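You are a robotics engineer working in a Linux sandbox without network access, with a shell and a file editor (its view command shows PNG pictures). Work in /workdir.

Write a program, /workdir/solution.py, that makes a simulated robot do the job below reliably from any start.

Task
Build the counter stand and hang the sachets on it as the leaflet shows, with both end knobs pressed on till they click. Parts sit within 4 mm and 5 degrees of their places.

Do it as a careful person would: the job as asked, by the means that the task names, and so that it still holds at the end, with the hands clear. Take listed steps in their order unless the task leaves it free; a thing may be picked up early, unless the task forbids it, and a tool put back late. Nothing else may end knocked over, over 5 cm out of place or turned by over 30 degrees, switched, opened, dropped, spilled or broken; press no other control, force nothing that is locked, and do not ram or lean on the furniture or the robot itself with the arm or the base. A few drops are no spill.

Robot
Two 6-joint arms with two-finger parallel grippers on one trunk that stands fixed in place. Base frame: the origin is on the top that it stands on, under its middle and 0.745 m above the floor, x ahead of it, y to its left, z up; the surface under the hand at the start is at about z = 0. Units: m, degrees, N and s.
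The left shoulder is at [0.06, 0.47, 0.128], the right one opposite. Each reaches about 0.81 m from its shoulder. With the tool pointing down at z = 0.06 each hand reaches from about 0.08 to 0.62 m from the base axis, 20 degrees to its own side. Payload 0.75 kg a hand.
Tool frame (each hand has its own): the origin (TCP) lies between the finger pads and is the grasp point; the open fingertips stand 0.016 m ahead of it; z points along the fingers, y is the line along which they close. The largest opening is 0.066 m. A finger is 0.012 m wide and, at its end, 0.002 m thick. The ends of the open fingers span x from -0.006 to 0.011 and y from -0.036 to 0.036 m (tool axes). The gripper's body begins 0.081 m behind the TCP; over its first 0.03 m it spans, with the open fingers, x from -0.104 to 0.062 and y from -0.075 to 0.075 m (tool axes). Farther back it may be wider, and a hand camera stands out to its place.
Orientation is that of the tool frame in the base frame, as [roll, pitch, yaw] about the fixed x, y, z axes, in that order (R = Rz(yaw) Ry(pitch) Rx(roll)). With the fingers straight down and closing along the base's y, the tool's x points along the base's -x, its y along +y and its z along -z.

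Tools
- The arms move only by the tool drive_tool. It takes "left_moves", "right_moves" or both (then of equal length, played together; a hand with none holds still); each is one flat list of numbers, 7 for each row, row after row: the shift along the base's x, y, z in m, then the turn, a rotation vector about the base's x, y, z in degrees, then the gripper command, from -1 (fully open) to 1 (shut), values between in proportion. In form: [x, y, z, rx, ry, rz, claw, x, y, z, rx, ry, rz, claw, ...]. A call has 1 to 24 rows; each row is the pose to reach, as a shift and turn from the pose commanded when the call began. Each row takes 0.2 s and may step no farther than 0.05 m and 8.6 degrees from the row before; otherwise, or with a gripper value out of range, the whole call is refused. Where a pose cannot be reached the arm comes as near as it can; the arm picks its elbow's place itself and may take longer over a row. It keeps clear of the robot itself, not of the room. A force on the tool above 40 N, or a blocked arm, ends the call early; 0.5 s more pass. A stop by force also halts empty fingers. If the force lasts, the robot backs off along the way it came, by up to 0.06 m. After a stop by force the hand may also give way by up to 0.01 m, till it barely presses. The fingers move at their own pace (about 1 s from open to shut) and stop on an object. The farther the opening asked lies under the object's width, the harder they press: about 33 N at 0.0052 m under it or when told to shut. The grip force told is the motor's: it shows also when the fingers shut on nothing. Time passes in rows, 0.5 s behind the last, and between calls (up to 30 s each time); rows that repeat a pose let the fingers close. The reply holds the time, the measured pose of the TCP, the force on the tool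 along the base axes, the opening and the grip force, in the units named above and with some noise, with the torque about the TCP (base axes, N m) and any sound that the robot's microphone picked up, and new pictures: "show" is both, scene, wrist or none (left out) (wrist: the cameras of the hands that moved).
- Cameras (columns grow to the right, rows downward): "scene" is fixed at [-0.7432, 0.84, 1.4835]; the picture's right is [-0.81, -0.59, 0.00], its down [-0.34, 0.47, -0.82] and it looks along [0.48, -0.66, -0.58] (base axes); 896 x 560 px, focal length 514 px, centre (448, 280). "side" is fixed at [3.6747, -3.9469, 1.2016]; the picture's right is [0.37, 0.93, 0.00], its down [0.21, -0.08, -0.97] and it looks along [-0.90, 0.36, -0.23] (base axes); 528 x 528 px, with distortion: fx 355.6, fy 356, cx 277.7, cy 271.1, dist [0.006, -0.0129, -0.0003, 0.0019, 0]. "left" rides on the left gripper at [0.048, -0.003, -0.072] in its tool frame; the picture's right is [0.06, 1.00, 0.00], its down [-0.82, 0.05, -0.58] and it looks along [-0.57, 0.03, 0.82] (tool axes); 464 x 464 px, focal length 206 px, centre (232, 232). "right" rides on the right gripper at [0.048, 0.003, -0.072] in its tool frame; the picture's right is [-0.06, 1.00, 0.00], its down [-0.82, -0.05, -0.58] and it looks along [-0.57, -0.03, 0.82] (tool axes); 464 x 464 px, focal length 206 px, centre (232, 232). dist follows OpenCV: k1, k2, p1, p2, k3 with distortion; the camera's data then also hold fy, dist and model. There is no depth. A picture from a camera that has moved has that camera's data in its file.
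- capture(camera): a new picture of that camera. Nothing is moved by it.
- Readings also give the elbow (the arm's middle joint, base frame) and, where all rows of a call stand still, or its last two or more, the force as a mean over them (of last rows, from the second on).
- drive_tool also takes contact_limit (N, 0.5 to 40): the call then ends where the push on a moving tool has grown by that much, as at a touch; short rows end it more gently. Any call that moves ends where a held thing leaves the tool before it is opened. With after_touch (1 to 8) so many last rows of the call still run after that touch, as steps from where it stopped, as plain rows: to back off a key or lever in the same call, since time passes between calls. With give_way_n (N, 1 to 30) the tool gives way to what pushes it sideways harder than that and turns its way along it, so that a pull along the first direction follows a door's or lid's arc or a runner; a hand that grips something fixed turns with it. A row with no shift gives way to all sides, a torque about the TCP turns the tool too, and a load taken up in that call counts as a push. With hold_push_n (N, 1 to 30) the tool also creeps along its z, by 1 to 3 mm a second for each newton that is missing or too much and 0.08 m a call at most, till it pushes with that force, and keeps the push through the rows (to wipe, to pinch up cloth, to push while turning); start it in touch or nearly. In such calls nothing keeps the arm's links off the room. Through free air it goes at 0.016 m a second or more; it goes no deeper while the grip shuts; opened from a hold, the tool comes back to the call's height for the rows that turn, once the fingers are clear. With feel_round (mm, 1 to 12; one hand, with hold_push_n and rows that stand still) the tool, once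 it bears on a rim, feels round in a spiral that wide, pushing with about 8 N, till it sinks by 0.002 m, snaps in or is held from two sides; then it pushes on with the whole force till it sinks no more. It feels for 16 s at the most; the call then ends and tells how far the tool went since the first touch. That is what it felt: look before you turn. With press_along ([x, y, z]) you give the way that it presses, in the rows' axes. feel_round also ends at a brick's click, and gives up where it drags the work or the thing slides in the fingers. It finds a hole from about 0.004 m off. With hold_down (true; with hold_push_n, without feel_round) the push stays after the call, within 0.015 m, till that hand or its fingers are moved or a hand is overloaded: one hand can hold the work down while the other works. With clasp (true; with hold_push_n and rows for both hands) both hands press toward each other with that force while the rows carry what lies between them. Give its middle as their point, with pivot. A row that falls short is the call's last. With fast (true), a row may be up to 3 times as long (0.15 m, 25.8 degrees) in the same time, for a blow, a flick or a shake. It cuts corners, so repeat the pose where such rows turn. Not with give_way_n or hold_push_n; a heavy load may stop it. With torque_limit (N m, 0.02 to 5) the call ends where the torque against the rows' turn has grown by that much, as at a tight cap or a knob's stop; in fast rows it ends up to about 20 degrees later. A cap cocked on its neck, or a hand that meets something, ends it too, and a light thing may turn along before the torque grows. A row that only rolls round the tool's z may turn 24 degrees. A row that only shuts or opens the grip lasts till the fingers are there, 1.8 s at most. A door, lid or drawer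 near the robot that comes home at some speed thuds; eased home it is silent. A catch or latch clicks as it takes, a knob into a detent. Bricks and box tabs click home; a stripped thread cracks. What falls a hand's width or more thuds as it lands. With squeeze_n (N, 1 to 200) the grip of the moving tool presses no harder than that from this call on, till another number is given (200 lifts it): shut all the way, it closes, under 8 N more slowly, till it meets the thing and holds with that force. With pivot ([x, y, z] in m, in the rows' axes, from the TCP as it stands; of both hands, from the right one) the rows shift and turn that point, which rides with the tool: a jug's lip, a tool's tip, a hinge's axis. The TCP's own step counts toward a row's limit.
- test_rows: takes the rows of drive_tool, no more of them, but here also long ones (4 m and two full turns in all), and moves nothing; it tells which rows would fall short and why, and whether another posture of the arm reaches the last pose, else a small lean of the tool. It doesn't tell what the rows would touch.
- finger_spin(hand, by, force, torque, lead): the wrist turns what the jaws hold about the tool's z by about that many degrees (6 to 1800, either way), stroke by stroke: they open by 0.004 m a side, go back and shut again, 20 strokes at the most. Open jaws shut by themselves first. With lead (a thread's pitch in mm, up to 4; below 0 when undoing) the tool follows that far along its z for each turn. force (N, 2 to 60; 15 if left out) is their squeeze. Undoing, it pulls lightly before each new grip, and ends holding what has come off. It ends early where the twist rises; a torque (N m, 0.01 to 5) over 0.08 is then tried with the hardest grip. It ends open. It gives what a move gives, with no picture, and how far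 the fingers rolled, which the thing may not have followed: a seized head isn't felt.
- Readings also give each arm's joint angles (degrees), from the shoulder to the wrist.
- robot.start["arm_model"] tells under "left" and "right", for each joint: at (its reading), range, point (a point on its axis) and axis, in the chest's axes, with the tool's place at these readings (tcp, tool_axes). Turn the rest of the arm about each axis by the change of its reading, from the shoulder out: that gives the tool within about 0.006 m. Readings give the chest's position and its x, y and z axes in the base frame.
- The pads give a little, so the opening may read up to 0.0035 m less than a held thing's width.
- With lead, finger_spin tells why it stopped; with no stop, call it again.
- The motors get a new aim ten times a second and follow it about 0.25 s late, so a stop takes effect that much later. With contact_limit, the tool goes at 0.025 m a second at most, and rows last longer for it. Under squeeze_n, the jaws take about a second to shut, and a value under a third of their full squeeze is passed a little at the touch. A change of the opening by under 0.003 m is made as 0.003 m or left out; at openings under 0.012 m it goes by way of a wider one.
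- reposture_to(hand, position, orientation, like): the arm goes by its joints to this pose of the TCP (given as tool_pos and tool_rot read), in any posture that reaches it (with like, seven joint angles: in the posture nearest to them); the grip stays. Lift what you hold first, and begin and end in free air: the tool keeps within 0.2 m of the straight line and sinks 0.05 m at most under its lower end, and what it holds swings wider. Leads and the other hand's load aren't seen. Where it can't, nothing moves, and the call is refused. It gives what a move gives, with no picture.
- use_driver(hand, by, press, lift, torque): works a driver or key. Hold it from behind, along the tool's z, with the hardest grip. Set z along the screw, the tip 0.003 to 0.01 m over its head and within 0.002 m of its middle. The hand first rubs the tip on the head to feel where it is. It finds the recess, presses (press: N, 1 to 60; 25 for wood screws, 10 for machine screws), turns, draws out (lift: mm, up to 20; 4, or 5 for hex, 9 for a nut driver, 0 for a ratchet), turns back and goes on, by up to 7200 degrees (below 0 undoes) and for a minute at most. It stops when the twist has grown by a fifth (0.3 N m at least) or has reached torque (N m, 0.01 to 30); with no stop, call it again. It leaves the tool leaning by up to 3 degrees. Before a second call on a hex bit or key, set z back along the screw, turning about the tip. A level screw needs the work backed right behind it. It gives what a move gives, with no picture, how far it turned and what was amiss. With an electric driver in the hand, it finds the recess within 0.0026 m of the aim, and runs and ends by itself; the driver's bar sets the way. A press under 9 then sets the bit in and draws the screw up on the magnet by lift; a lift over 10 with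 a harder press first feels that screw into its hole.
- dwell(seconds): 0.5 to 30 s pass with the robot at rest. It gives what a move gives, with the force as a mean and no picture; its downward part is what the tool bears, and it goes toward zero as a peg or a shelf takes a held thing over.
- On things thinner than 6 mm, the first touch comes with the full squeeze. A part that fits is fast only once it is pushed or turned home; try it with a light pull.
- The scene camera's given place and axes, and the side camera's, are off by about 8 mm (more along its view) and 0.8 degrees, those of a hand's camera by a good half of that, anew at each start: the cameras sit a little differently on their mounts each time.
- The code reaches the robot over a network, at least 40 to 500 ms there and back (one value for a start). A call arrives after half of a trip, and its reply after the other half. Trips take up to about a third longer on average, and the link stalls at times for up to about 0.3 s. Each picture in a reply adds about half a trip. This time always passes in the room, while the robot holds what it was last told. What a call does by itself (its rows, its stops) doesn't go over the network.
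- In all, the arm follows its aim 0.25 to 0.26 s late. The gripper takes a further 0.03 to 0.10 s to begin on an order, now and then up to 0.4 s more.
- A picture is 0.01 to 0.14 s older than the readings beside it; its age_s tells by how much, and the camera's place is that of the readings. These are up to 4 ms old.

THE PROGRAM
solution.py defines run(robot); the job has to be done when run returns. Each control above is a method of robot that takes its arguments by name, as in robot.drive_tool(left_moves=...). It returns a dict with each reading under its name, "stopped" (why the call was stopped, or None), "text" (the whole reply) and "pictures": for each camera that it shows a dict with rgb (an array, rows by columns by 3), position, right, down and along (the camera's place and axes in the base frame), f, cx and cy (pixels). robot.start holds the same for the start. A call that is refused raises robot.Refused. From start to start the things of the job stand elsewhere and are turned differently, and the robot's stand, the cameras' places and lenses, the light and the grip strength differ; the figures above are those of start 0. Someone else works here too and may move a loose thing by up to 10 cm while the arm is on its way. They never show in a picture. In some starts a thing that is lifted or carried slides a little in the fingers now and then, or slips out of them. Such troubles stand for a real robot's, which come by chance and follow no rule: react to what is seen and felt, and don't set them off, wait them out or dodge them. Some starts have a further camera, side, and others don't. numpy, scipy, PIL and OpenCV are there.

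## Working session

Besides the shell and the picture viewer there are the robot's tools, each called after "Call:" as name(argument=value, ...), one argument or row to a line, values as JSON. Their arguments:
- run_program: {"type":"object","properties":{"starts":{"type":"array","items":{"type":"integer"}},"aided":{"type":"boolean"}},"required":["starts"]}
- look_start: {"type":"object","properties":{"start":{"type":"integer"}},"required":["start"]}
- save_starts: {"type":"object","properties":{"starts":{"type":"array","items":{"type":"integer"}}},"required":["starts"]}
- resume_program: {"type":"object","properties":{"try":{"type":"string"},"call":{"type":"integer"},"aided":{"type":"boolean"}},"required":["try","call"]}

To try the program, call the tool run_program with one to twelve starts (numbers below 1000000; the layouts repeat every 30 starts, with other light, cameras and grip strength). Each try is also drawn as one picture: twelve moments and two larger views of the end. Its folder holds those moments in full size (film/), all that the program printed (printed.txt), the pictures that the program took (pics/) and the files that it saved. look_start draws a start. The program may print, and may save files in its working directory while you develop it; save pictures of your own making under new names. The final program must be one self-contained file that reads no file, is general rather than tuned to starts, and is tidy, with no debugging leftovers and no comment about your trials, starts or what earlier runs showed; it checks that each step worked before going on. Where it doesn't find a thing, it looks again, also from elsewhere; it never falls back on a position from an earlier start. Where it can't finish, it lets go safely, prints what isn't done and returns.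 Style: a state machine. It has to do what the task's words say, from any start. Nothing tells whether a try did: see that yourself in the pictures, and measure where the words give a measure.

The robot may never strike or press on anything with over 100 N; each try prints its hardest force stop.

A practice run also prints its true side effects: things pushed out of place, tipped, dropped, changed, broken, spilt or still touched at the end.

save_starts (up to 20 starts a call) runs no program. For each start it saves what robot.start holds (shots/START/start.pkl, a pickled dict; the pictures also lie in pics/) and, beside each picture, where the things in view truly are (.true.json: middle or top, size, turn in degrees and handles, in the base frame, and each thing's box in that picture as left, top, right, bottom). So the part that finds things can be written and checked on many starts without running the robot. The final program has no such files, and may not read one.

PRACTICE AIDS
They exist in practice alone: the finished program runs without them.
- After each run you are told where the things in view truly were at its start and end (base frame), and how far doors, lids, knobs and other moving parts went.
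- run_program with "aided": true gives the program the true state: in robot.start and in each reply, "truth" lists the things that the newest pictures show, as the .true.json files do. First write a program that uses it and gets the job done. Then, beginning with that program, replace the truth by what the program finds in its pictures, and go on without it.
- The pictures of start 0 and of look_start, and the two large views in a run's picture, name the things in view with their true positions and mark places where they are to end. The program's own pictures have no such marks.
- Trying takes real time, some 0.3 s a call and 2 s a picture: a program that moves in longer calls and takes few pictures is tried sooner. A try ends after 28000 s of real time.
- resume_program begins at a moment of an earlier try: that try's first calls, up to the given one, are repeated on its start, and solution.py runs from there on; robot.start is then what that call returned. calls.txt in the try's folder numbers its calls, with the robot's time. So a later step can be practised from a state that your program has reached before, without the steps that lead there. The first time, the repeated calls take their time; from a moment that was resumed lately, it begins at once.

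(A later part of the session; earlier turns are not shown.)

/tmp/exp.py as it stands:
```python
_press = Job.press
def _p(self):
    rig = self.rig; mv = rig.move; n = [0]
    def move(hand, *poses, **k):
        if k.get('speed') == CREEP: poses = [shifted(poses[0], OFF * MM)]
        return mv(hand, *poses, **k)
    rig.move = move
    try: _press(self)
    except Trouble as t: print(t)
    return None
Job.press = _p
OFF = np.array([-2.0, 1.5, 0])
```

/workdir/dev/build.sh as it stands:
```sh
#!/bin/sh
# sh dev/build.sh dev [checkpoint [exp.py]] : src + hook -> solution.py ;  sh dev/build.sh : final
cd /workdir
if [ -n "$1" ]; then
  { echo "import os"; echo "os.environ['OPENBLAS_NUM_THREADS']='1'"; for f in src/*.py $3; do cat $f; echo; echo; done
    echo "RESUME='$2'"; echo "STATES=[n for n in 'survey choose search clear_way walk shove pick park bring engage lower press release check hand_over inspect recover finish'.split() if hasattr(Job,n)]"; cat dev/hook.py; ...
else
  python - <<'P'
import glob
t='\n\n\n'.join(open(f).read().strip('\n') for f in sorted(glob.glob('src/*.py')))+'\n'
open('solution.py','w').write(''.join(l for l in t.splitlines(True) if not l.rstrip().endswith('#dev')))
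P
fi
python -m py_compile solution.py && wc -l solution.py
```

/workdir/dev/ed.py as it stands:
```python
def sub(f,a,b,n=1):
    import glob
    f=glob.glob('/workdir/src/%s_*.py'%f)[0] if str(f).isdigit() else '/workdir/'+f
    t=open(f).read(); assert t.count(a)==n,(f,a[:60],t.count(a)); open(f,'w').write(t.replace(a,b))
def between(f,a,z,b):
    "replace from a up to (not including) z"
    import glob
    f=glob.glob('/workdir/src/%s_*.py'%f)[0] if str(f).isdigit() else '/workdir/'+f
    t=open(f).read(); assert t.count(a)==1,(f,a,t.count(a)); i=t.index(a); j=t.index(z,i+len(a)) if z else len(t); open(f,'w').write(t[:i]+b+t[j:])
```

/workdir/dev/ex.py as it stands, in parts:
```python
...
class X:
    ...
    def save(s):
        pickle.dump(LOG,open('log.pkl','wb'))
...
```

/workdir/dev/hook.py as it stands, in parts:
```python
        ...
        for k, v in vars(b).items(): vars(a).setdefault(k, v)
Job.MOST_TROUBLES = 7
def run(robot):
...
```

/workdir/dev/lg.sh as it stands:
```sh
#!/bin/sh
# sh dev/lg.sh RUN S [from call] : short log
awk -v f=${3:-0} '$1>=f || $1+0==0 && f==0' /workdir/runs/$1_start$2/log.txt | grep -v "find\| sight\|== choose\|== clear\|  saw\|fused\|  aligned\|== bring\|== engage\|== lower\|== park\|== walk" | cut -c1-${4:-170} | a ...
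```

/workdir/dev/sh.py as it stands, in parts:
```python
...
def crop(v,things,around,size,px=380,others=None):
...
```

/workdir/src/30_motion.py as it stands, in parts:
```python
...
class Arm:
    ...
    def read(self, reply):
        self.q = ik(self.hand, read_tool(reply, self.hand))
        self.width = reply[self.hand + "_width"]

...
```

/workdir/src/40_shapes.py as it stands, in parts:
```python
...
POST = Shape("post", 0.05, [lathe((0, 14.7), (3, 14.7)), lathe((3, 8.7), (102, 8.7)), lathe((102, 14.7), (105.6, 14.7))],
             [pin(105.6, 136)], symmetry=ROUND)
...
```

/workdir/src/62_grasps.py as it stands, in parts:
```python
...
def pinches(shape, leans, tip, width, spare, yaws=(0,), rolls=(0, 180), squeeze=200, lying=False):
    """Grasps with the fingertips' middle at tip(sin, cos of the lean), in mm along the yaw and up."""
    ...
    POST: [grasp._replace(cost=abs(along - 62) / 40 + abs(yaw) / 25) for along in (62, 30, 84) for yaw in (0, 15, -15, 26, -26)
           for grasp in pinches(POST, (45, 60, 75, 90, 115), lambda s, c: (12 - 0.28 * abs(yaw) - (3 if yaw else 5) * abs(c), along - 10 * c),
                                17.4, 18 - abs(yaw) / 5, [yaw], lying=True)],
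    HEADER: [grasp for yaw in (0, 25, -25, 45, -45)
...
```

View /workdir/v/a.png

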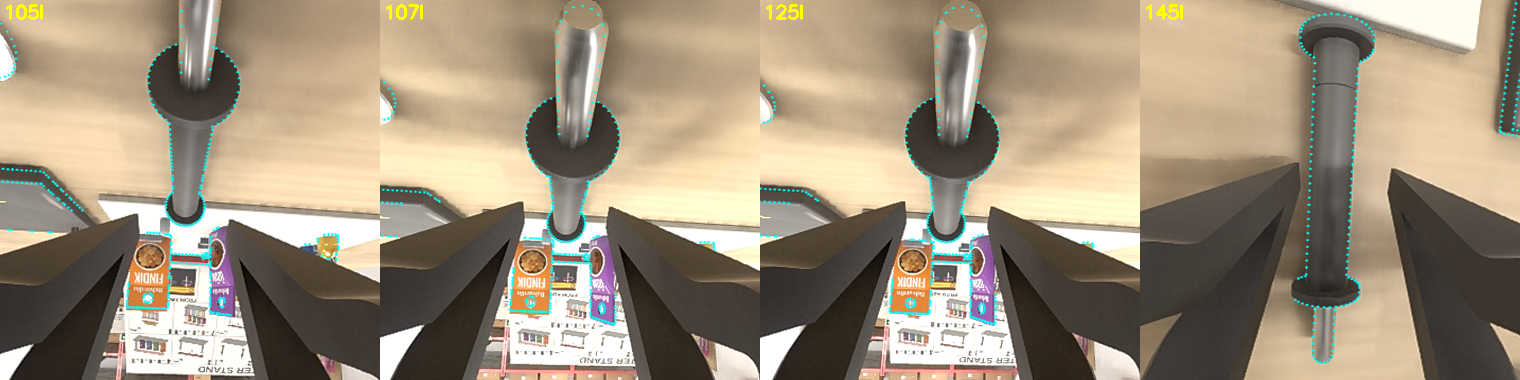

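```bash
cd /workdir && python - <<'P'
exec(open('dev/ed.py').read())
sub(62,'''           for grasp in pinches(POST, (45, 60, 75, 90, 115), lambda s, c: (12 - 0.28 * abs(yaw) - (3 if yaw else 5) * abs(c), along - 10 * c),
                                17.4, 18 - abs(yaw) / 5, [yaw], lying=True)],''','''           for grasp in pinches(POST, (45, 60, 75, 90, 115)[along > 80:],
                                lambda s, c: (12 - 0.28 * abs(yaw) - (3 if yaw else 5) * abs(c), along - 10 * c),
                                17.4, 18 - abs(yaw) / 5, [yaw], lying=True)],''')
P
sed -i 's/^Job.MOST_TROUBLES = 7/Job.MOST_TROUBLES = 10/' dev/hook.py
(timeout 400 python dev/dry.py 21 22 23 & timeout 400 python dev/dry.py 25 26 28; wait); sh dev/build.sh dev
```

```text
25 n23 426s cpu54 slider(7.6 394,9,-69) slidel(6.1 299,122,0) Rh>(17,-7):0.7 Rr>(8,18):3.4 Rs_>(14,6):2.7 Ls_>(14,11):6.8
21 n24 459s cpu74 Lp_>(10,6):0.3 slider(4.8 378,-59,-50) slider(3.5 294,13,0) Ls_>(7,13):4.5 Ls_>(12,7):7.1 Rk>(14,12):3.1 Lk>(14,-9):2.6
26 n23 433s cpu48 Lp>(16,24):0.0 slidel(7.8 336,108,76) slidel(6.2 241,-21,0) Rs_>(7,-13):6.4 Lk>(8,-13):3.2 Rk>(8,9):2.3
22 n23 395s cpu37 Rp_>(17,-32):0.5 slidel(6.7 435,-47,47) Ls_>(17,13):0.6 slider(4.5 308,-119,-20) slidel(2.2 266,-98,0) Lk_>(8,-22):3.9
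28 n24 407s cpu48 Rs_>(11,-25):0.6 slider(5.2 283,-83,78) Ls_>(8,6):0.5 slidel(4.0 351,-21,37) slider(2.6 282,-69,0) Lk>(12,-14):3.4 Rk>(12,4):3.8
23 n25 415s cpu106 Rk_>(16,-30):1.2 slider(6.3 391,-166,-57) slider(5.0 302,-78,0) slider(3.6 288,-81,-6) Ls_>(11,8):4.8 Ls_>(13,-3):7.2 Rs_>(9,-7):7.8 Lk>(12,-15):3.6 Rk:4.3
2982 solution.py
```

Call:
run_program(
  starts=[51,52,53,55,56,58,59,67,70,54],
)

```text
start 51: the program ran to its end; ended at 1477 s after 645 calls; force stops 0; side effects: none; picture: runs/032_start51/film.png
truly, at the start (base frame, m): stand foot middle [0.342, -0.012, 0.016], turned -153.0 degrees; post middle [0.291, 0.226, 0.076], turned -85.0 degrees; post middle [0.265, -0.25, 0.076], turned -149.0 degrees; peg rail middle [0.42, 0.3, 0.015], turned -90.0 degrees; hazelnut sachet middle [0.331, 0.264, 0.053], turned -90.0 degrees; pistachio sachet middle [0.265, -0.199, 0.053], turned 176.0 degrees; chickpea sachet middle [0.208, 0.493, 0.009], turned 29.0 degrees; raisin sachet middle [0.302, -0.349, 0.053], turned -51.0 degrees; post middle [0.219, 0.064, 0.017], turned 24.0 degrees; post middle [0.162, -0.305, 0.015], turned -91.0 degrees; peg rail middle [0.428, -0.31, 0.015], turned -91.0 degrees; raisin sachet middle [0.308, 0.431, 0.053], turned 37.0 degrees; chickpea sachet middle [0.243, -0.43, 0.053], turned 95.0 degrees; pistachio sachet middle [0.341, -0.2, 0.053], turned -91.0 degrees; hazelnut sachet middle [0.331, 0.192, 0.053], turned -90.0 degrees; header sign middle [0.496, -0.311, 0.039], turned -91.0 degrees
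truly, at the end (base frame, m): stand foot middle [0.275, 0.023, 0.016], turned -82.0 degrees; post middle [0.293, 0.142, 0.082], turned -96.0 degrees; post middle [0.326, -0.086, 0.082], turned -133.0 degrees; peg rail middle [0.287, 0.025, 0.126], turned -82.0 degrees; hazelnut sachet middle [0.267, 0.116, 0.09], turned -82.0 degrees; pistachio sachet middle [0.274, 0.054, 0.09], turned -83.0 degrees; chickpea sachet middle [0.208, 0.493, 0.009], turned 29.0 degrees; raisin sachet middle [0.292, -0.068, 0.09], turned 98.0 degrees; post middle [0.004, 0.354, 0.015], turned 89.0 degrees; post middle [0.326, -0.087, 0.199], turned 140.0 degrees; peg rail middle [0.128, -0.082, 0.007], turned -90.0 degrees; raisin sachet middle [0.309, 0.435, 0.053], turned 37.0 degrees; chickpea sachet middle [0.282, -0.007, 0.09], turned 96.0 degrees; pistachio sachet middle [0.341, -0.2, 0.053], turned -91.0 degrees; hazelnut sachet middle [0.328, 0.196, 0.053], turned -91.0 degrees; header sign middle [0.497, -0.311, 0.039], turned -91.0 degrees
130 Trouble: the move was stopped: stopped in row 6 (right hand): the held thing left the tool; the commanded pose is now the measured one
474 Trouble: the move was stopped: stopped in row 6 (left hand): the held thing left the tool; the commanded pose is now the measured one
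490 Trouble: the chrome post is not where it was
510 Trouble: the left hand does not get to the chrome post
513 Trouble: a move of the left hand is out of reach
515 Trouble: the chrome post is not where it was
528 Trouble: the chrome post is not where it was
645 Not done: step 5, chrome post; step 6, red rail; step 7, purple sachet; step 7, blue sachet; step 7, green sachet; step 7, orange sachet; step 8, yell

start 52: the program ran to its end; ended at 1977 s after 1085 calls; force stops 0; side effects: none; picture: runs/032_start52/film.png
truly, at the start (base frame, m): stand foot middle [0.383, -0.116, 0.016], turned -20.0 degrees; post middle [0.261, 0.11, 0.076], turned -90.0 degrees; post middle [0.261, -0.32, 0.076], turned -90.0 degrees; peg rail middle [0.421, 0.2, 0.015], turned -90.0 degrees; hazelnut sachet middle [0.331, 0.164, 0.053], turned -90.0 degrees; pistachio sachet middle [0.331, -0.374, 0.053], turned -90.0 degrees; chickpea sachet middle [0.331, 0.308, 0.053], turned -90.0 degrees; raisin sachet middle [0.265, -0.536, 0.053], turned 136.0 degrees; post middle [0.261, 0.18, 0.076], turned -90.0 degrees; post middle [0.216, -0.177, 0.015], turned -20.0 degrees; peg rail middle [0.42, -0.41, 0.015], turned -90.0 degrees; raisin sachet middle [0.276, 0.341, 0.053], turned -100.0 degrees; chickpea sachet middle [0.341, -0.492, 0.053], turned -174.0 degrees; pistachio sachet middle [0.276, -0.414, 0.053], turned 137.0 degrees; hazelnut sachet middle [0.214, -0.002, 0.009], turned 151.0 degrees; header sign middle [0.488, -0.41, 0.039], turned -90.0 degrees
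truly, at the end (base frame, m): stand foot middle [0.255, -0.117, 0.016], turned -94.0 degrees; post middle [0.297, -0.005, 0.082], turned -95.0 degrees; post middle [0.282, -0.234, 0.082], turned -73.0 degrees; peg rail middle [0.267, -0.118, 0.126], turned -94.0 degrees; hazelnut sachet middle [0.263, -0.025, 0.09], turned -94.0 degrees; pistachio sachet middle [0.263, -0.087, 0.09], turned -94.0 degrees; chickpea sachet middle [0.258, -0.086, 0.207], turned -94.0 degrees; raisin sachet middle [0.252, -0.21, 0.09], turned -94.0 degrees; post middle [0.297, -0.004, 0.199], turned -91.0 degrees; post middle [0.282, -0.234, 0.199], turned -144.0 degrees; peg rail middle [0.266, -0.118, 0.243], turned -94.0 degrees; raisin sachet middle [0.264, -0.025, 0.207], turned 86.0 degrees; chickpea sachet middle [0.257, -0.149, 0.09], turned -94.0 degrees; pistachio sachet middle [0.255, -0.148, 0.207], turned -94.0 degrees; hazelnut sachet middle [0.253, -0.21, 0.207], turned 86.0 degrees; header sign middle [0.289, -0.119, 0.279], turned -94.0 degrees
99 Trouble: the move was stopped: stopped in row 13 (left hand): the held thing left the tool; the commanded pose is now the measured one
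162 Trouble: the move was stopped: stopped in row 5 (right hand): the held thing left the tool; the commanded pose is now the measured one
233 Trouble: the move was stopped: stopped in row 5 (left hand): the held thing left the tool; the commanded pose is now the measured one
880 Trouble: the knob does not click
937 Trouble: the knob does not click
947 Trouble: the fingers did not close on the gold knob
970 Trouble: the fingers did not close on the gold knob
1063 Trouble: the right hand does not get to the gold knob
1073 Trouble: the right hand does not get to the gold knob
1083 Trouble: the right hand does not get to the gold knob
1085 Not done: step 9, gold knob

start 53: the program ran to its end; ended at 1527 s after 804 calls; force stops 0; side effects: none; picture: runs/032_start53/film.png
truly, at the start (base frame, m): stand foot middle [0.357, -0.09, 0.016], turned -173.0 degrees; post middle [0.288, 0.101, 0.076], turned 160.0 degrees; post middle [0.252, -0.302, 0.076], turned 70.0 degrees; peg rail middle [0.433, 0.191, 0.015], turned 82.0 degrees; hazelnut sachet middle [0.185, 0.157, 0.009], turned 36.0 degrees; pistachio sachet middle [0.332, -0.399, 0.053], turned 6.0 degrees; chickpea sachet middle [0.159, 0.328, 0.009], turned 101.0 degrees; raisin sachet middle [0.331, -0.518, 0.053], turned -90.0 degrees; post middle [0.261, 0.18, 0.076], turned -90.0 degrees; post middle [0.273, -0.508, 0.076], turned 92.0 degrees; peg rail middle [0.42, -0.41, 0.015], turned -90.0 degrees; raisin sachet middle [0.331, 0.236, 0.053], turned -90.0 degrees; chickpea sachet middle [0.301, -0.313, 0.053], turned -95.0 degrees; pistachio sachet middle [0.274, -0.454, 0.053], turned 33.0 degrees; hazelnut sachet middle [0.331, 0.092, 0.053], turned -90.0 degrees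; header sign middle [0.495, -0.386, 0.039], turned 88.0 degrees
truly, at the end (base frame, m): stand foot middle [0.269, -0.093, 0.016], turned -82.0 degrees; post middle [0.287, 0.026, 0.082], turned 153.0 degrees; post middle [0.321, -0.201, 0.082], turned 69.0 degrees; peg rail middle [0.281, -0.091, 0.243], turned -82.0 degrees; hazelnut sachet middle [0.287, -0.185, 0.207], turned -83.0 degrees; pistachio sachet middle [0.268, -0.062, 0.09], turned 99.0 degrees; chickpea sachet middle [0.269, -0.062, 0.207], turned -82.0 degrees; raisin sachet middle [0.287, -0.184, 0.09], turned 98.0 degrees; post middle [0.287, 0.026, 0.199], turned -91.0 degrees; post middle [0.321, -0.201, 0.199], turned 146.0 degrees; peg rail middle [0.281, -0.091, 0.126], turned -82.0 degrees; raisin sachet middle [0.259, -0.001, 0.207], turned -83.0 degrees; chickpea sachet middle [0.278, -0.123, 0.09], turned -80.0 degrees; pistachio sachet middle [0.277, -0.123, 0.207], turned 99.0 degrees; hazelnut sachet middle [0.259, -0.001, 0.09], turned -81.0 degrees; header sign middle [0.304, -0.088, 0.279], turned 98.0 degrees
617 Trouble: the blue sachet is not where it was
804 The stand is built.

start 55: the program ran to its end; ended at 1448 s after 839 calls; force stops 0; side effects: none; picture: runs/032_start55/film.png
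truly, at the start (base frame, m): stand foot middle [0.372, 0.083, 0.016], turned -177.0 degrees; post middle [0.234, 0.295, 0.076], turned 161.0 degrees; post middle [0.152, -0.168, 0.015], turned 87.0 degrees; peg rail middle [0.411, 0.406, 0.015], turned -90.0 degrees; hazelnut sachet middle [0.321, 0.37, 0.053], turned -90.0 degrees; pistachio sachet middle [0.182, -0.292, 0.009], turned 140.0 degrees; chickpea sachet middle [0.232, 0.546, 0.053], turned -168.0 degrees; raisin sachet middle [0.314, -0.278, 0.053], turned 44.0 degrees; post middle [0.277, 0.38, 0.076], turned -95.0 degrees; post middle [0.33, -0.207, 0.076], turned 101.0 degrees; peg rail middle [0.421, -0.202, 0.015], turned -89.0 degrees; raisin sachet middle [0.303, 0.486, 0.053], turned 11.0 degrees; chickpea sachet middle [0.234, -0.323, 0.053], turned 22.0 degrees; pistachio sachet middle [0.33, -0.095, 0.053], turned -89.0 degrees; hazelnut sachet middle [0.321, 0.298, 0.053], turned -90.0 degrees; header sign middle [0.489, -0.201, 0.039], turned -89.0 degrees
truly, at the end (base frame, m): stand foot middle [0.259, 0.143, 0.016], turned -94.0 degrees; post middle [0.302, 0.256, 0.082], turned 165.0 degrees; post middle [0.286, 0.026, 0.082], turned -117.0 degrees; peg rail middle [0.271, 0.142, 0.126], turned -94.0 degrees; hazelnut sachet middle [0.271, 0.236, 0.09], turned -94.0 degrees; pistachio sachet middle [0.262, 0.112, 0.207], turned -94.0 degrees; chickpea sachet middle [0.265, 0.174, 0.207], turned 86.0 degrees; raisin sachet middle [0.255, 0.05, 0.09], turned 86.0 degrees; post middle [0.302, 0.256, 0.199], turned -122.0 degrees; post middle [0.286, 0.026, 0.199], turned 124.0 degrees; peg rail middle [0.271, 0.142, 0.243], turned -94.0 degrees; raisin sachet middle [0.272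, 0.235, 0.207], turned -94.0 degrees; chickpea sachet middle [0.263, 0.112, 0.09], turned 84.0 degrees; pistachio sachet middle [0.267, 0.174, 0.09], turned -93.0 degrees; hazelnut sachet middle [0.256, 0.05, 0.207], turned -97.0 degrees; header sign middle [0.294, 0.141, 0.279], turned -94.0 degrees
52 Trouble: the black post is not where it was
839 The stand is built.

start 56: the program ran to its end; ended at 1544 s after 843 calls; force stops 0; side effects: none; picture: runs/032_start56/film.png
truly, at the start (base frame, m): stand foot middle [0.338, 0.0, 0.016], turned 20.0 degrees; post middle [0.236, 0.176, 0.076], turned -30.0 degrees; post middle [0.3, -0.339, 0.076], turned -45.0 degrees; peg rail middle [0.44, 0.29, 0.015], turned 98.0 degrees; hazelnut sachet middle [0.331, 0.264, 0.053], turned -90.0 degrees; pistachio sachet middle [0.337, -0.258, 0.053], turned -89.0 degrees; chickpea sachet middle [0.345, 0.46, 0.05], turned 82.0 degrees; raisin sachet middle [0.293, -0.403, 0.053], turned -177.0 degrees; post middle [0.261, 0.232, 0.076], turned 144.0 degrees; post middle [0.243, -0.288, 0.076], turned 173.0 degrees; peg rail middle [0.427, -0.294, 0.015], turned -89.0 degrees; raisin sachet middle [0.331, 0.336, 0.053], turned -90.0 degrees; chickpea sachet middle [0.184, -0.34, 0.009], turned 43.0 degrees; pistachio sachet middle [0.336, -0.186, 0.053], turned -89.0 degrees; hazelnut sachet middle [0.331, 0.192, 0.053], turned -90.0 degrees; header sign middle [0.494, -0.293, 0.039], turned -89.0 degrees
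truly, at the end (base frame, m): stand foot middle [0.255, -0.015, 0.016], turned -88.0 degrees; post middle [0.286, 0.101, 0.082], turned -30.0 degrees; post middle [0.293, -0.129, 0.082], turned -15.0 degrees; peg rail middle [0.267, -0.015, 0.126], turned -88.0 degrees; hazelnut sachet middle [0.256, 0.078, 0.09], turned -85.0 degrees; pistachio sachet middle [0.259, -0.046, 0.207], turned -88.0 degrees; chickpea sachet middle [0.258, 0.016, 0.207], turned -88.0 degrees; raisin sachet middle [0.262, -0.108, 0.09], turned -88.0 degrees; post middle [0.286, 0.101, 0.199], turned 127.0 degrees; post middle [0.294, -0.129, 0.199], turned -178.0 degrees; peg rail middle [0.267, -0.015, 0.243], turned -88.0 degrees; raisin sachet middle [0.256, 0.078, 0.207], turned -87.0 degrees; chickpea sachet middle [0.259, -0.046, 0.09], turned -89.0 degrees; pistachio sachet middle [0.257, 0.016, 0.09], turned -89.0 degrees; hazelnut sachet middle [0.261, -0.108, 0.207], turned -87.0 degrees; header sign middle [0.29, -0.014, 0.279], turned 92.0 degrees
52 Trouble: the move was stopped: stopped in row 12 (left hand): the held thing left the tool; the commanded pose is now the measured one
416 Trouble: the move was stopped: stopped in row 5 (right hand): the held thing left the tool; the commanded pose is now the measured one
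602 Trouble: the move was stopped: stopped in row 13 (left hand): the held thing left the tool; the commanded pose is now the measured one
668 Trouble: the yellow header does not sit in the hand as it should
692 Trouble: the yellow header does not sit in the hand as it should
748 Trouble: the gold knob is not where it was
843 The stand is built.

start 58: the program ran to its end; ended at 1234 s after 761 calls; force stops 0; side effects: none; picture: runs/032_start58/film.png
truly, at the start (base frame, m): stand foot middle [0.28, -0.089, 0.016], turned 3.0 degrees; post middle [0.103, 0.145, 0.015], turned 88.0 degrees; post middle [0.211, -0.27, 0.076], turned -90.0 degrees; peg rail middle [0.371, 0.25, 0.015], turned -90.0 degrees; hazelnut sachet middle [0.281, 0.214, 0.053], turned -90.0 degrees; pistachio sachet middle [0.23, -0.175, 0.017], turned -40.0 degrees; chickpea sachet middle [0.241, 0.392, 0.053], turned 72.0 degrees; raisin sachet middle [0.29, -0.497, 0.053], turned -5.0 degrees; post middle [0.211, 0.23, 0.076], turned -90.0 degrees; post middle [0.196, -0.359, 0.076], turned -144.0 degrees; peg rail middle [0.37, -0.36, 0.015], turned -90.0 degrees; raisin sachet middle [0.281, 0.286, 0.053], turned -90.0 degrees; chickpea sachet middle [0.251, -0.431, 0.053], turned 102.0 degrees; pistachio sachet middle [0.281, -0.252, 0.053], turned -90.0 degrees; hazelnut sachet middle [0.275, 0.04, 0.009], turned 13.0 degrees; header sign middle [0.438, -0.36, 0.039], turned -90.0 degrees
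truly, at the end (base frame, m): stand foot middle [0.252, -0.083, 0.016], turned -90.0 degrees; post middle [0.288, 0.032, 0.082], turned -16.0 degrees; post middle [0.286, -0.198, 0.082], turned -92.0 degrees; peg rail middle [0.264, -0.083, 0.126], turned -90.0 degrees; hazelnut sachet middle [0.258, 0.01, 0.09], turned -89.0 degrees; pistachio sachet middle [0.256, -0.114, 0.207], turned -86.0 degrees; chickpea sachet middle [0.256, -0.052, 0.207], turned 93.0 degrees; raisin sachet middle [0.257, -0.176, 0.09], turned 91.0 degrees; post middle [0.288, 0.032, 0.199], turned -86.0 degrees; post middle [0.286, -0.198, 0.199], turned -133.0 degrees; peg rail middle [0.264, -0.083, 0.243], turned -90.0 degrees; raisin sachet middle [0.257, 0.01, 0.207], turned -91.0 degrees; chickpea sachet middle [0.257, -0.114, 0.09], turned 89.0 degrees; pistachio sachet middle [0.257, -0.052, 0.09], turned -91.0 degrees; hazelnut sachet middle [0.257, -0.176, 0.207], turned -89.0 degrees; header sign middle [0.287, -0.083, 0.279], turned -91.0 degrees
159 Trouble: the red rail is not where it was
347 The orange sachet is not in its place any more.
761 The stand is built.

start 59: the program ran to its end; ended at 1066 s after 673 calls; force stops 0; side effects: none; picture: runs/032_start59/film.png
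truly, at the start (base frame, m): stand foot middle [0.255, -0.016, 0.016], turned 2.0 degrees; post middle [0.198, 0.131, 0.076], turned -80.0 degrees; post middle [0.184, -0.236, 0.076], turned -141.0 degrees; peg rail middle [0.362, 0.239, 0.015], turned -83.0 degrees; hazelnut sachet middle [0.207, 0.206, 0.053], turned 180.0 degrees; pistachio sachet middle [0.203, -0.288, 0.053], turned -174.0 degrees; chickpea sachet middle [0.281, 0.358, 0.053], turned -90.0 degrees; raisin sachet middle [0.287, -0.459, 0.053], turned -86.0 degrees; post middle [0.188, 0.384, 0.076], turned -100.0 degrees; post middle [0.193, -0.394, 0.076], turned -37.0 degrees; peg rail middle [0.369, -0.345, 0.015], turned -86.0 degrees; raisin sachet middle [0.281, 0.286, 0.053], turned -90.0 degrees; chickpea sachet middle [0.282, -0.387, 0.053], turned -86.0 degrees; pistachio sachet middle [0.273, -0.243, 0.053], turned -86.0 degrees; hazelnut sachet middle [0.281, 0.142, 0.053], turned -90.0 degrees; header sign middle [0.437, -0.34, 0.039], turned -86.0 degrees
truly, at the end (base frame, m): stand foot middle [0.247, -0.072, 0.016], turned -87.0 degrees; post middle [0.275, 0.045, 0.082], turned -70.0 degrees; post middle [0.289, -0.184, 0.082], turned -165.0 degrees; peg rail middle [0.259, -0.071, 0.126], turned -87.0 degrees; hazelnut sachet middle [0.245, 0.022, 0.09], turned 97.0 degrees; pistachio sachet middle [0.252, -0.102, 0.207], turned -87.0 degrees; chickpea sachet middle [0.248, -0.04, 0.207], turned -86.0 degrees; raisin sachet middle [0.256, -0.164, 0.09], turned 92.0 degrees; post middle [0.275, 0.045, 0.199], turned -127.0 degrees; post middle [0.289, -0.184, 0.199], turned -19.0 degrees; peg rail middle [0.259, -0.071, 0.243], turned -87.0 degrees; raisin sachet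 middle [0.244, 0.022, 0.207], turned -87.0 degrees; chickpea sachet middle [0.251, -0.102, 0.09], turned -87.0 degrees; pistachio sachet middle [0.247, -0.04, 0.09], turned -88.0 degrees; hazelnut sachet middle [0.255, -0.164, 0.207], turned -86.0 degrees; header sign middle [0.282, -0.07, 0.279], turned -86.0 degrees
673 The stand is built.

start 67: the program ran to its end; ended at 1323 s after 793 calls; force stops 0; side effects: none; picture: runs/032_start67/film.png
truly, at the start (base frame, m): stand foot middle [0.354, -0.027, 0.016], turned -179.0 degrees; post middle [0.177, 0.108, 0.015], turned 136.0 degrees; post middle [0.264, -0.193, 0.076], turned -2.0 degrees; peg rail middle [0.421, 0.3, 0.015], turned -90.0 degrees; hazelnut sachet middle [0.278, 0.235, 0.053], turned 3.0 degrees; pistachio sachet middle [0.23, -0.27, 0.053], turned 34.0 degrees; chickpea sachet middle [0.211, 0.496, 0.009], turned -148.0 degrees; raisin sachet middle [0.292, -0.418, 0.053], turned -80.0 degrees; post middle [0.328, 0.527, 0.015], turned 3.0 degrees; post middle [0.228, -0.398, 0.076], turned 157.0 degrees; peg rail middle [0.414, -0.309, 0.015], turned -90.0 degrees; raisin sachet middle [0.331, 0.336, 0.053], turned -90.0 degrees; chickpea sachet middle [0.324, -0.345, 0.053], turned -90.0 degrees; pistachio sachet middle [0.292, -0.267, 0.053], turned 61.0 degrees; hazelnut sachet middle [0.331, 0.192, 0.053], turned -90.0 degrees; header sign middle [0.481, -0.308, 0.039], turned -90.0 degrees
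truly, at the end (base frame, m): stand foot middle [0.254, 0.023, 0.016], turned -91.0 degrees; post middle [0.291, 0.137, 0.082], turned 177.0 degrees; post middle [0.288, -0.092, 0.082], turned 8.0 degrees; peg rail middle [0.266, 0.023, 0.243], turned -91.0 degrees; hazelnut sachet middle [0.263, 0.116, 0.09], turned -92.0 degrees; pistachio sachet middle [0.258, -0.008, 0.207], turned 89.0 degrees; chickpea sachet middle [0.259, 0.054, 0.207], turned 89.0 degrees; raisin sachet middle [0.257, -0.07, 0.09], turned 88.0 degrees; post middle [0.291, 0.137, 0.199], turned -90.0 degrees; post middle [0.287, -0.092, 0.199], turned -158.0 degrees; peg rail middle [0.266, 0.023, 0.126], turned -91.0 degrees; raisin sachet middle [0.261, 0.116, 0.207], turned -91.0 degrees; chickpea sachet middle [0.257, -0.008, 0.09], turned -91.0 degrees; pistachio sachet middle [0.258, 0.054, 0.09], turned 90.0 degrees; hazelnut sachet middle [0.257, -0.07, 0.207], turned -91.0 degrees; header sign middle [0.289, 0.022, 0.279], turned 89.0 degrees
55 Trouble: the move was stopped: stopped in row 6 (right hand): the held thing left the tool; the commanded pose is now the measured one
68 Trouble: the fingers did not close on the grey foot
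439 Trouble: the left hand does not get to the orange sachet
793 The stand is built.

start 70: the program ran to its end; ended at 1176 s after 577 calls; force stops 0; side effects: none; picture: runs/032_start70/film.png
truly, at the start (base frame, m): stand foot middle [0.336, 0.058, 0.016], turned 159.0 degrees; post middle [0.403, 0.616, 0.015], turned -7.0 degrees; post middle [0.148, -0.099, 0.015], turned 87.0 degrees; peg rail middle [0.453, 0.359, 0.015], turned -91.0 degrees; hazelnut sachet middle [0.366, 0.344, 0.053], turned 90.0 degrees; pistachio sachet middle [0.285, -0.123, 0.053], turned -102.0 degrees; chickpea sachet middle [0.291, 0.543, 0.053], turned 82.0 degrees; raisin sachet middle [0.24, -0.338, 0.053], turned 36.0 degrees; post middle [0.426, 0.533, 0.076], turned 68.0 degrees; post middle [0.261, -0.19, 0.076], turned -90.0 degrees; peg rail middle [0.42, -0.21, 0.015], turned -90.0 degrees; raisin sachet middle [0.37, 0.462, 0.053], turned -61.0 degrees; chickpea sachet middle [0.331, -0.246, 0.053], turned -90.0 degrees; pistachio sachet middle [0.253, -0.235, 0.053], turned -173.0 degrees; hazelnut sachet middle [0.331, 0.292, 0.053], turned -90.0 degrees; header sign middle [0.488, -0.21, 0.039], turned -90.0 degrees
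truly, at the end (base frame, m): stand foot middle [0.224, 0.132, 0.016], turned -89.0 degrees; post middle [0.257, 0.248, 0.082], turned -6.0 degrees; post middle [0.261, 0.018, 0.082], turned 108.0 degrees; peg rail middle [0.236, 0.132, 0.126], turned -89.0 degrees; hazelnut sachet middle [0.224, 0.225, 0.09], turned 71.0 degrees; pistachio sachet middle [0.241, 0.17, 0.091], turned -87.0 degrees; chickpea sachet middle [0.294, 0.55, 0.053], turned 80.0 degrees; raisin sachet middle [0.228, 0.039, 0.09], turned 100.0 degrees; post middle [0.256, 0.248, 0.199], turned 11.0 degrees; post middle [0.261, 0.018, 0.199], turned -73.0 degrees; peg rail middle [0.154, 0.161, 0.078], turned 173.0 degrees; raisin sachet middle [0.37, 0.467, 0.053], turned -63.0 degrees; chickpea sachet middle [0.241, 0.094, 0.091], turned -92.0 degrees; pistachio sachet middle [0.253, -0.235, 0.053], turned -173.0 degrees; hazelnut sachet middle [0.325, 0.298, 0.053], turned -92.0 degrees; header sign middle [0.419, 0.095, 0.031], turned -135.0 degrees
459 Trouble: the move was stopped: stopped in row 23 (left hand): the held thing left the tool; the commanded pose is now the measured one
577 Not done: step 6, red rail; step 7, purple sachet; step 7, blue sachet; step 7, green sachet; step 7, orange sachet; step 8, yellow header; step 9, go

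start 54: the program ran to its end; ended at 1865 s after 1026 calls; force stops 0; side effects: none; picture: runs/032_start54/film.png
truly, at the start (base frame, m): stand foot middle [0.417, -0.163, 0.016], turned -171.0 degrees; post middle [0.279, 0.084, 0.076], turned -73.0 degrees; post middle [0.16, -0.32, 0.015], turned 92.0 degrees; peg rail middle [0.415, 0.214, 0.015], turned -90.0 degrees; hazelnut sachet middle [0.326, 0.178, 0.053], turned -90.0 degrees; pistachio sachet middle [0.303, -0.378, 0.053], turned 82.0 degrees; chickpea sachet middle [0.318, 0.287, 0.053], turned -111.0 degrees; raisin sachet middle [0.331, -0.518, 0.053], turned -90.0 degrees; post middle [0.148, 0.153, 0.015], turned -88.0 degrees; post middle [0.256, -0.525, 0.076], turned 78.0 degrees; peg rail middle [0.42, -0.41, 0.015], turned -90.0 degrees; raisin sachet middle [0.248, 0.35, 0.053], turned -130.0 degrees; chickpea sachet middle [0.357, -0.339, 0.053], turned 85.0 degrees; pistachio sachet middle [0.244, -0.42, 0.053], turned 109.0 degrees; hazelnut sachet middle [0.326, 0.106, 0.053], turned -90.0 degrees; header sign middle [0.488, -0.41, 0.039], turned -90.0 degrees
truly, at the end (base frame, m): stand foot middle [0.268, -0.098, 0.016], turned -89.0 degrees; post middle [0.301, 0.018, 0.082], turned -78.0 degrees; post middle [0.304, -0.212, 0.082], turned -146.0 degrees; peg rail middle [0.279, -0.097, 0.243], turned -89.0 degrees; hazelnut sachet middle [0.268, -0.004, 0.09], turned -89.0 degrees; pistachio sachet middle [0.272, -0.066, 0.09], turned 91.0 degrees; chickpea sachet middle [0.269, -0.066, 0.207], turned -89.0 degrees; raisin sachet middle [0.272, -0.19, 0.09], turned 91.0 degrees; post middle [0.301, 0.017, 0.199], turned -87.0 degrees;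 post middle [0.305, -0.212, 0.199], turned 136.0 degrees; peg rail middle [0.28, -0.097, 0.126], turned -89.0 degrees; raisin sachet middle [0.268, -0.004, 0.207], turned 90.0 degrees; chickpea sachet middle [0.271, -0.128, 0.09], turned 91.0 degrees; pistachio sachet middle [0.269, -0.128, 0.207], turned -89.0 degrees; hazelnut sachet middle [0.271, -0.19, 0.207], turned -89.0 degrees; header sign middle [0.303, -0.097, 0.279], turned -89.0 degrees
637 Trouble: the move was stopped: stopped in row 8 (left hand): the held thing left the tool; the commanded pose is now the measured one
680 Trouble: a move of the left hand is out of reach
727 Trouble: the knob does not click
729 Trouble: the gold knob is not where it was
798 Trouble: the knob does not click
802 Trouble: the gold knob is not where it was
870 Trouble: the knob does not click
874 Trouble: the gold knob is not where it was
1026 The stand is built.
```

```bash
cd /workdir
sh dev/lg.sh 032 52 815 150 | grep -v "base \|inspect\|== recover\|== search" | cut -c1-260; echo ======; sh dev/lg.sh 032 54 630 150 | grep -v "base \|inspect\|== recover\|== search"| cut -c1-260
```

```text
 817 entry [-0.3 -1.0 7.3] 1.15; p [1.6 0.4 -4.2] 0.45; p [-1.1 -0.7 0.5] 0.30; p [1.3 0.1 -1.6] 0.52; p [0.6 -1.3 0.9] 0.39; 835 entry [-1.3 -0.7 8.0] 0.84; p [-2.1 -0.6 -1.2] 0.67; p [-0.8 -0.4 -0.3] 0.24; 851 entry [-1.6 -2.4 6.9] 0.93; p [-1.3 -0.8 -2.4] 0
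863 1495 == press
868 1504 push 10 0 [-0.4 0.2 1.3] [1.3 2.0 -13.4] 10.90
869 1506 push 16 0 [-2.0 3.0 5.9] [1.0 2.8 -18.4] 10.90
870 1508 push 21 0 [-1.7 3.8 10.8] [0.1 3.3 -18.6] 10.90
871 1510 push 25 0 [-0.7 2.2 16.1] [0.3 3.7 -18.8] 10.90
872 1515 push 28 3 [-2.3 3.5 16.2] [0.2 4.9 -19.2] 11.20
873 1520 push 32 5 [-1.3 2.0 22.8] [0.7 4.8 -19.4] 11.20
874 1525 push 36 6 [-0.6 1.5 23.1] [2.2 5.3 -22.4] 11.90
875 1530 push 39 5 [-1.6 3.8 23.9] [0.1 5.4 -22.4] 11.60
880 1537 PRINT Trouble: the knob does not click
880 1537 == pick left gold knob step 9, gold knob lean 30 cost 3.30 887 grip 18.80 20.00 [0.2 -0.2 -0.8]; p [0.0 1.7 2.2] 0.29; p [-0.6 -0.9 0.3] 0.40; p [-1.2 -0.3 0.6] 0.32; p [-2.4 0.2 2.2] 0.45; 911 entry [-4.0 0.3 9.5] 1.18; p [-0.2 0.6 -0.6] 0.19; 920 en
920 1585 == press
925 1594 push 10 0 [-1.1 3.1 4.8] [0.5 1.3 -8.5] 11.90
926 1596 push 16 0 [-1.0 1.6 12.5] [1.4 0.6 -8.7] 11.90
927 1598 push 21 0 [-0.8 2.2 16.1] [1.6 1.0 -9.2] 12.20
928 1600 push 25 0 [-1.8 3.2 16.2] [1.0 2.0 -9.2] 12.20
929 1605 push 28 3 [-1.4 4.2 20.1] [1.8 2.2 -9.7] 12.90
930 1610 push 32 5 [-2.4 5.3 12.7] [2.4 2.8 -27.1] 11.90
931 1615 push 36 6 [-2.8 6.1 17.3] [3.3 2.7 -27.3] 11.90
932 1620 push 39 5 [-0.1 2.2 22.6] [3.1 2.9 -27.3] 11.90
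935 1623 REPLY drive_tool heard: thud
937 1626 PRINT Trouble: the knob does not click
937 1626 == pick left gold knob step 9, gold knob lean 30 cost 3.78 945 grip 0.00 20.00 [-0.1 0.9 0.8];
947 1647 PRINT Trouble: the fingers did not close on the gold knob
956 1679 == pick left gold knob step 9, gold knob lean 30 cost 3.56 968 grip 23.40 20.00 [0.1 -0.3 0.8];
970 1715 PRINT Trouble: the fingers did not close on the gold knob
979 1738 == pick left gold knob [144.0 -4.0] lean 45 cost 9.12 987 grip 19.10 20.00 [0.9 -0.3 0.0];
994 1798 parked at [143.5 -4.9 0.2]
997 1801 == pick right gold knob step 9, gold knob lean 30 cost 4.21 1006 grip 18.80 20.00 [-0.2 -0.6 -0.2]; p [-1.4 -0.7 -1.6] 0.40; p [1.4 -1.5 -0.6] 0.15; p [0.5 -0.2 2.5] 0.70; p [-0.8 0.2 -0.8] 0.36; 1030 entry [-0.3 0.5 5.8] 0.92; p [-1.3 -1.4 1.1] 0.40;
1042 1891 == press
1047 1900 push 10 0 [-2.4 -3.2 11.5] [0.2 -1.8 -1.8] 12.50
1048 1903 REPLY drive_tool heard: snap
1048 1903 push 16 0 [-1.4 -4.7 17.5] [-0.4 -2.8 -1.5] 11.60
1053 1909 == check
1053 1909 == pick right gold knob step 9, gold knob lean 7 cost 0.44
1063 1930 PRINT Trouble: the right hand does not get to the gold knob
1063 1930 == pick right gold knob step 9, gold knob lean 0 cost 0.28
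1073 1948 PRINT Trouble: the right hand does not get to the gold knob
1073 1948 == pick right gold knob step 9, gold knob lean 0 cost 0.27
1083 1967 PRINT Trouble: the right hand does not get to the gold knob
1083 1967 == finish
1085 1977 PRINT Not done: step 9, gold knob
1085 1977 END real 3652.25 cpu 349.53
======
 632 grip 18.50 20.00 [-0.1 -0.5 -0.1];
637 993 REPLY drive_tool heard: thud stopped in row 8 (left hand): the held thing left the tool; the commanded pose is now the measured one
637 993 PRINT Trouble: the move was stopped: stopped in row 8 (left hand): the held thing left the tool; the commanded pose is now the measured one
648 1015 == pick left gold knob step 9, gold knob lean 15 cost 2.98 655 grip 18.80 20.00 [-0.5 0.1 0.5]; p [0.0 0.0 0.0] 0.19; 671 entry [0.8 0.2 1.8] 0.58;
671 1057 == press
676 1066 REPLY drive_tool heard: snap
676 1066 push 10 0 [-1.4 2.0 11.7] [-0.1 0.6 -1.8] 11.80
680 1069 PRINT Trouble: a move of the left hand is out of reach
680 1069 == pick left gold knob step 9, gold knob lean 30 cost 3.29 687 grip 19.00 20.00 [0.3 -0.7 0.3];
690 1090 REPLY drive_tool heard: pop p [1.8 0.4 -0.4] 0.10; p [0.9 -0.9 -0.2] 0.43; p [1.1 -0.3 0.1] 0.16; p [0.7 0.1 -0.2] 0.28; 710 entry [0.2 -0.1 1.8] 0.23;
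710 1103 == press
715 1112 push 10 0 [-0.5 0.7 9.6] [0.8 1.3 -5.0] 12.60
716 1114 push 16 0 [-0.7 1.6 13.7] [0.7 1.5 -5.2] 12.70
717 1116 push 21 0 [0.8 -0.3 18.7] [0.7 1.7 -5.4] 12.70
718 1118 push 25 0 [1.3 -2.2 24.5] [0.5 1.9 -5.6] 13.00
719 1123 REPLY drive_tool heard: thud
719 1123 push 28 3 [-0.8 3.0 14.2] [-1.1 1.5 -23.5] 12.00
720 1128 push 32 5 [-1.9 2.9 17.0] [-2.2 1.9 -23.6] 12.00
721 1133 push 36 6 [-1.1 1.6 21.0] [-1.1 2.0 -23.6] 12.00
722 1138 push 39 5 [-1.5 2.6 22.7] [-2.9 2.6 -23.8] 11.90
727 1144 PRINT Trouble: the knob does not click
727 1144 == pick left gold knob step 9, gold knob lean 30 cost 3.29
729 1147 PRINT Trouble: the gold knob is not where it was
738 1170 == pick right gold knob step 9, gold knob lean 30 cost 3.55 744 grip 19.00 20.00 [0.8 -0.0 0.8]; p [-1.2 -1.5 2.1] 0.52; p [1.4 -0.7 -0.3] 0.58; p [-0.7 -1.0 2.3] 0.42; p [0.8 -0.3 -0.2] 0.09; 769 entry [0.1 -0.9 8.9] 1.07; p [-0.2 -2.0 -4.5] 0.89; p 
781 1226 == press
786 1235 push 10 0 [1.7 -0.1 10.3] [0.3 -1.9 -2.6] 12.90
787 1237 push 16 0 [-0.6 -1.7 15.0] [0.6 -2.5 -2.9] 13.20
788 1239 push 21 0 [-0.8 -2.6 9.3] [0.4 -2.5 -18.7] 12.00
789 1241 push 25 0 [1.6 -1.0 16.8] [-0.3 -3.7 -19.0] 12.20
790 1246 push 28 3 [-2.5 -5.0 14.8] [0.0 -5.6 -19.6] 12.30
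791 1251 push 32 5 [-0.4 -2.1 20.2] [-0.2 -5.3 -19.6] 12.50
792 1256 push 36 6 [-0.5 -2.2 21.0] [-0.7 -6.0 -19.6] 12.50
793 1261 push 39 5 [-0.3 -2.5 25.3] [-0.9 -6.0 -19.7] 12.50
797 1264 REPLY drive_tool heard: thud
798 1266 PRINT Trouble: the knob does not click
798 1266 == pick left gold knob step 9, gold knob lean 30 cost 3.29
802 1279 PRINT Trouble: the gold knob is not where it was
811 1312 == pick left gold knob [152.0 52.0] lean 45 cost 8.23 817 grip 18.80 20.00 [-0.3 -0.6 1.9];
824 1366 parked at [152.3 48.3 1.7]
827 1369 == pick right gold knob step 9, gold knob lean 30 cost 3.33 838 grip 19.00 20.00 [-0.1 0.9 0.1]; p [-0.2 -0.4 -1.4] 0.16; 853 entry [0.1 -0.6 1.2] 0.09;
853 1423 == press
858 1432 push 10 0 [-0.7 -0.6 3.0] [-0.4 -1.6 -11.2] 12.30
859 1433 push 16 0 [-0.9 -1.6 7.0] [0.1 -2.1 -16.8] 12.00
860 1435 push 21 0 [0.0 -1.5 14.7] [-0.0 -2.2 -17.3] 12.00
861 1437 push 25 0 [-0.8 -4.2 13.0] [-0.9 -3.2 -17.7] 12.30
862 1442 push 28 3 [-1.8 -3.8 15.6] [-1.2 -3.6 -17.9] 12.30
863 1447 push 32 5 [-0.6 -2.2 21.7] [-1.3 -3.6 -18.0] 12.50
864 1452 push 36 6 [-1.1 -2.2 21.6] [-2.4 -4.1 -18.2] 12.30
865 1457 push 39 5 [-1.4 -2.1 26.0] [-2.7 -3.9 -18.4] 12.30
869 1461 REPLY drive_tool heard: thud
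870 1463 PRINT Trouble: the knob does not click
870 1463 == pick left gold knob step 9, gold knob lean 30 cost 3.29
874 1475 PRINT Trouble: the gold knob is not where it was
883 1508 == pick left gold knob [138.9 10.9] lean 90 cost 5.50 890 grip 18.80 20.00 [0.3 -1.1 -0.9];
899 1572 parked at [138.8 9.3 6.5]
902 1576 == pick left gold knob [148.0 20.0] lean 60 cost 11.96 909 grip 18.90 20.00 [0.4 0.2 -0.4];
916 1639 parked at [148.3 19.2 -0.1]
919 1643 == pick left gold knob step 9, gold knob lean 15 cost 2.71 926 grip 18.60 20.00 [0.5 -0.1 -0.8]; p [-0.0 -0.2 1.0] 0.13; 941 entry [0.1 -0.2 -0.0] 0.21;
941 1684 == press
946 1692 push 10 0 [-0.9 2.2 12.0] [-1.0 0.9 -1.7] 11.80
947 1694 push 16 0 [-1.6 3.7 14.8] [-1.5 1.3 -1.8] 11.80
948 1696 push 21 0 [0.6 -0.5 24.7] [-1.4 1.1 -1.9] 11.80
949 1698 REPLY drive_tool heard: snap
949 1698 push 25 0 [-0.2 1.1 22.8] [-1.8 1.2 -2.3] 12.00
954 1704 == check
954 1704 == pick left gold knob [120.0 -200.0] lean 45 cost 7.79 965 grip 18.80 20.00 [1.8 0.2 -0.2];
974 1778 parked at [120.1 -200.8 -0.4]
977 1782 == pick right gold knob step 9, gold knob lean 0 cost 0.19 987 grip 18.80 20.00 [0.0 0.8 0.5]; p [-1.4 -0.3 0.3] 0.31; p [-0.6 -0.1 -0.7] 0.51; 1006 entry [-0.8 -1.5 3.4] 0.14;
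1006 1828 == press
1011 1837 push 10 0 [1.5 1.3 6.8] [0.0 -0.1 -4.5] 11.80
1012 1838 REPLY drive_tool heard: snap
1012 1838 push 16 0 [-0.4 -0.7 9.7] [0.3 -0.4 -5.7] 11.80
1017 1844 == check
1023 1853 == finish
1026 1865 PRINT The stand is built.
1026 1865 END real 3921.23 cpu 347.46
```

```bash
cd /workdir && python - <<'P'
from PIL import Image
ims=[Image.open(f'runs/032_start{s}/film.png').crop((0,600,640,1000)) for s in (51,70,52)]
W=Image.new('RGB',(1920,400))
for i,m in enumerate(ims): W.paste(m,(640*i,0))
W.save('v/b.png')
P
sh dev/lg.sh 032 51 465 150 | grep -v "base \|inspect\|== recover"| cut -c1-200; awk '$1>=474' runs/032_start51/log.txt | grep "chrome post" | grep "find\|sight" | cut -c1-100 | head -30; ls runs/032_start52/s | sort -n | tail -6 | tr '\n' ' '; ls runs/032_start51/s | sort -n | awk '$1+0>470' | tr '\n' ' '
```

```text
 473 grip 8.70 9.00 [0.5 -0.9 1.4];
474 880 REPLY drive_tool stopped in row 6 (left hand): the held thing left the tool; the commanded pose is now the measured one
474 880 PRINT Trouble: the move was stopped: stopped in row 6 (left hand): the held thing left the tool; the commanded pose is now the measured one
475 882 == search
487 909 == pick left chrome post step 5, chrome post lean 45 cost 1.12
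490 925 PRINT Trouble: the chrome post is not where it was
490 925 == search
499 950 == pick left chrome post step 5, chrome post lean 75 cost 4.20
510 1004 PRINT Trouble: the left hand does not get to the chrome post
510 1004 == pick left chrome post step 5, chrome post lean 90 cost 3.24
513 1008 PRINT Trouble: a move of the left hand is out of reach
513 1008 == pick left chrome post step 5, chrome post lean 75 cost 2.85
515 1016 PRINT Trouble: the chrome post is not where it was
515 1016 == search
525 1045 == pick left chrome post step 5, chrome post lean 75 cost 0.30
528 1062 PRINT Trouble: the chrome post is not where it was
528 1062 == search
537 1089 == search
571 1191 == search
608 1314 == search
642 1436 == finish
645 1477 PRINT Not done: step 5, chrome post; step 6, red rail; step 7, purple sachet; step 7, blue sachet; step 7, green sachet; step 7, orange sache
645 1477 END real 2501.16 cpu 374.11
487 909 find chrome post 0.35 [-8.5 341.2 24.7] 85.16
490 925 sight chrome post 0.23 51 0.69 [-2.0 -4.9 -0.1] 85.25
499 950 find chrome post 0.37 [0.3 351.1 16.8] 91.20
503 987 sight chrome post 0.37 75 0.62 [-10.8 -1.7 -0.2] 90.88
505 988 sight chrome post 0.38 75 0.60 [-0.4 -0.0 0.1] 90.90
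513 1008 sight chrome post 0.35 54 0.80 [4.0 0.5 0.0] 90.93
515 1016 sight chrome post 0.21 60 0.65 [-6.1 -0.3 -0.2] 90.60
525 1045 find chrome post 0.34 [479.1 259.1 27.3] 90.12
528 1062 sight chrome post 0.13 73 0.19 [6.7 7.3 -0.3] 89.54
537 1089 find chrome post 0.23 [440.3 -144.1 19.4] 92.22
537 1089 find chrome post 0.12 [280.2 167.3 32.7] 90.96
537 1089 sight chrome post 0.08 298 0.79 [6.8 -0.3 -0.2] 91.94
537 1089 sight chrome post 0.18 29 0.25 [-1.4 5.5 -0.6] 0.42
571 1191 find chrome post 0.25 [-1.6 352.8 16.6] 85.55
571 1191 find chrome post 0.14 [274.1 167.9 26.7] 84.85
571 1191 sight chrome post 0.13 311 0.41 [3.5 6.3 1.8] 1.79
608 1314 find chrome post 0.30 [-1.7 350.4 17.5] 90.61
608 1314 find chrome post 0.08 [251.3 154.9 22.3] 85.32
608 1314 sight chrome post 0.08 205 0.09 [0.4 -4.1 -0.5] 0.65
642 1436 find chrome post 0.24 [490.5 225.9 27.4] 86.25
642 1436 find chrome post 0.21 [295.5 171.2 15.5] 85.73
642 1436 sight chrome post 0.14 264 0.22 [5.0 3.0 1.6] 1.87
1056.pkl 1058.pkl 1066.pkl 1068.pkl 1076.pkl 1078.pkl 487.pkl 490.pkl 499.pkl 503.pkl 505.pkl 513.pkl 515.pkl 525.pkl 528.pkl 537.pkl 571.pkl 608.pkl 642.pkl 
```

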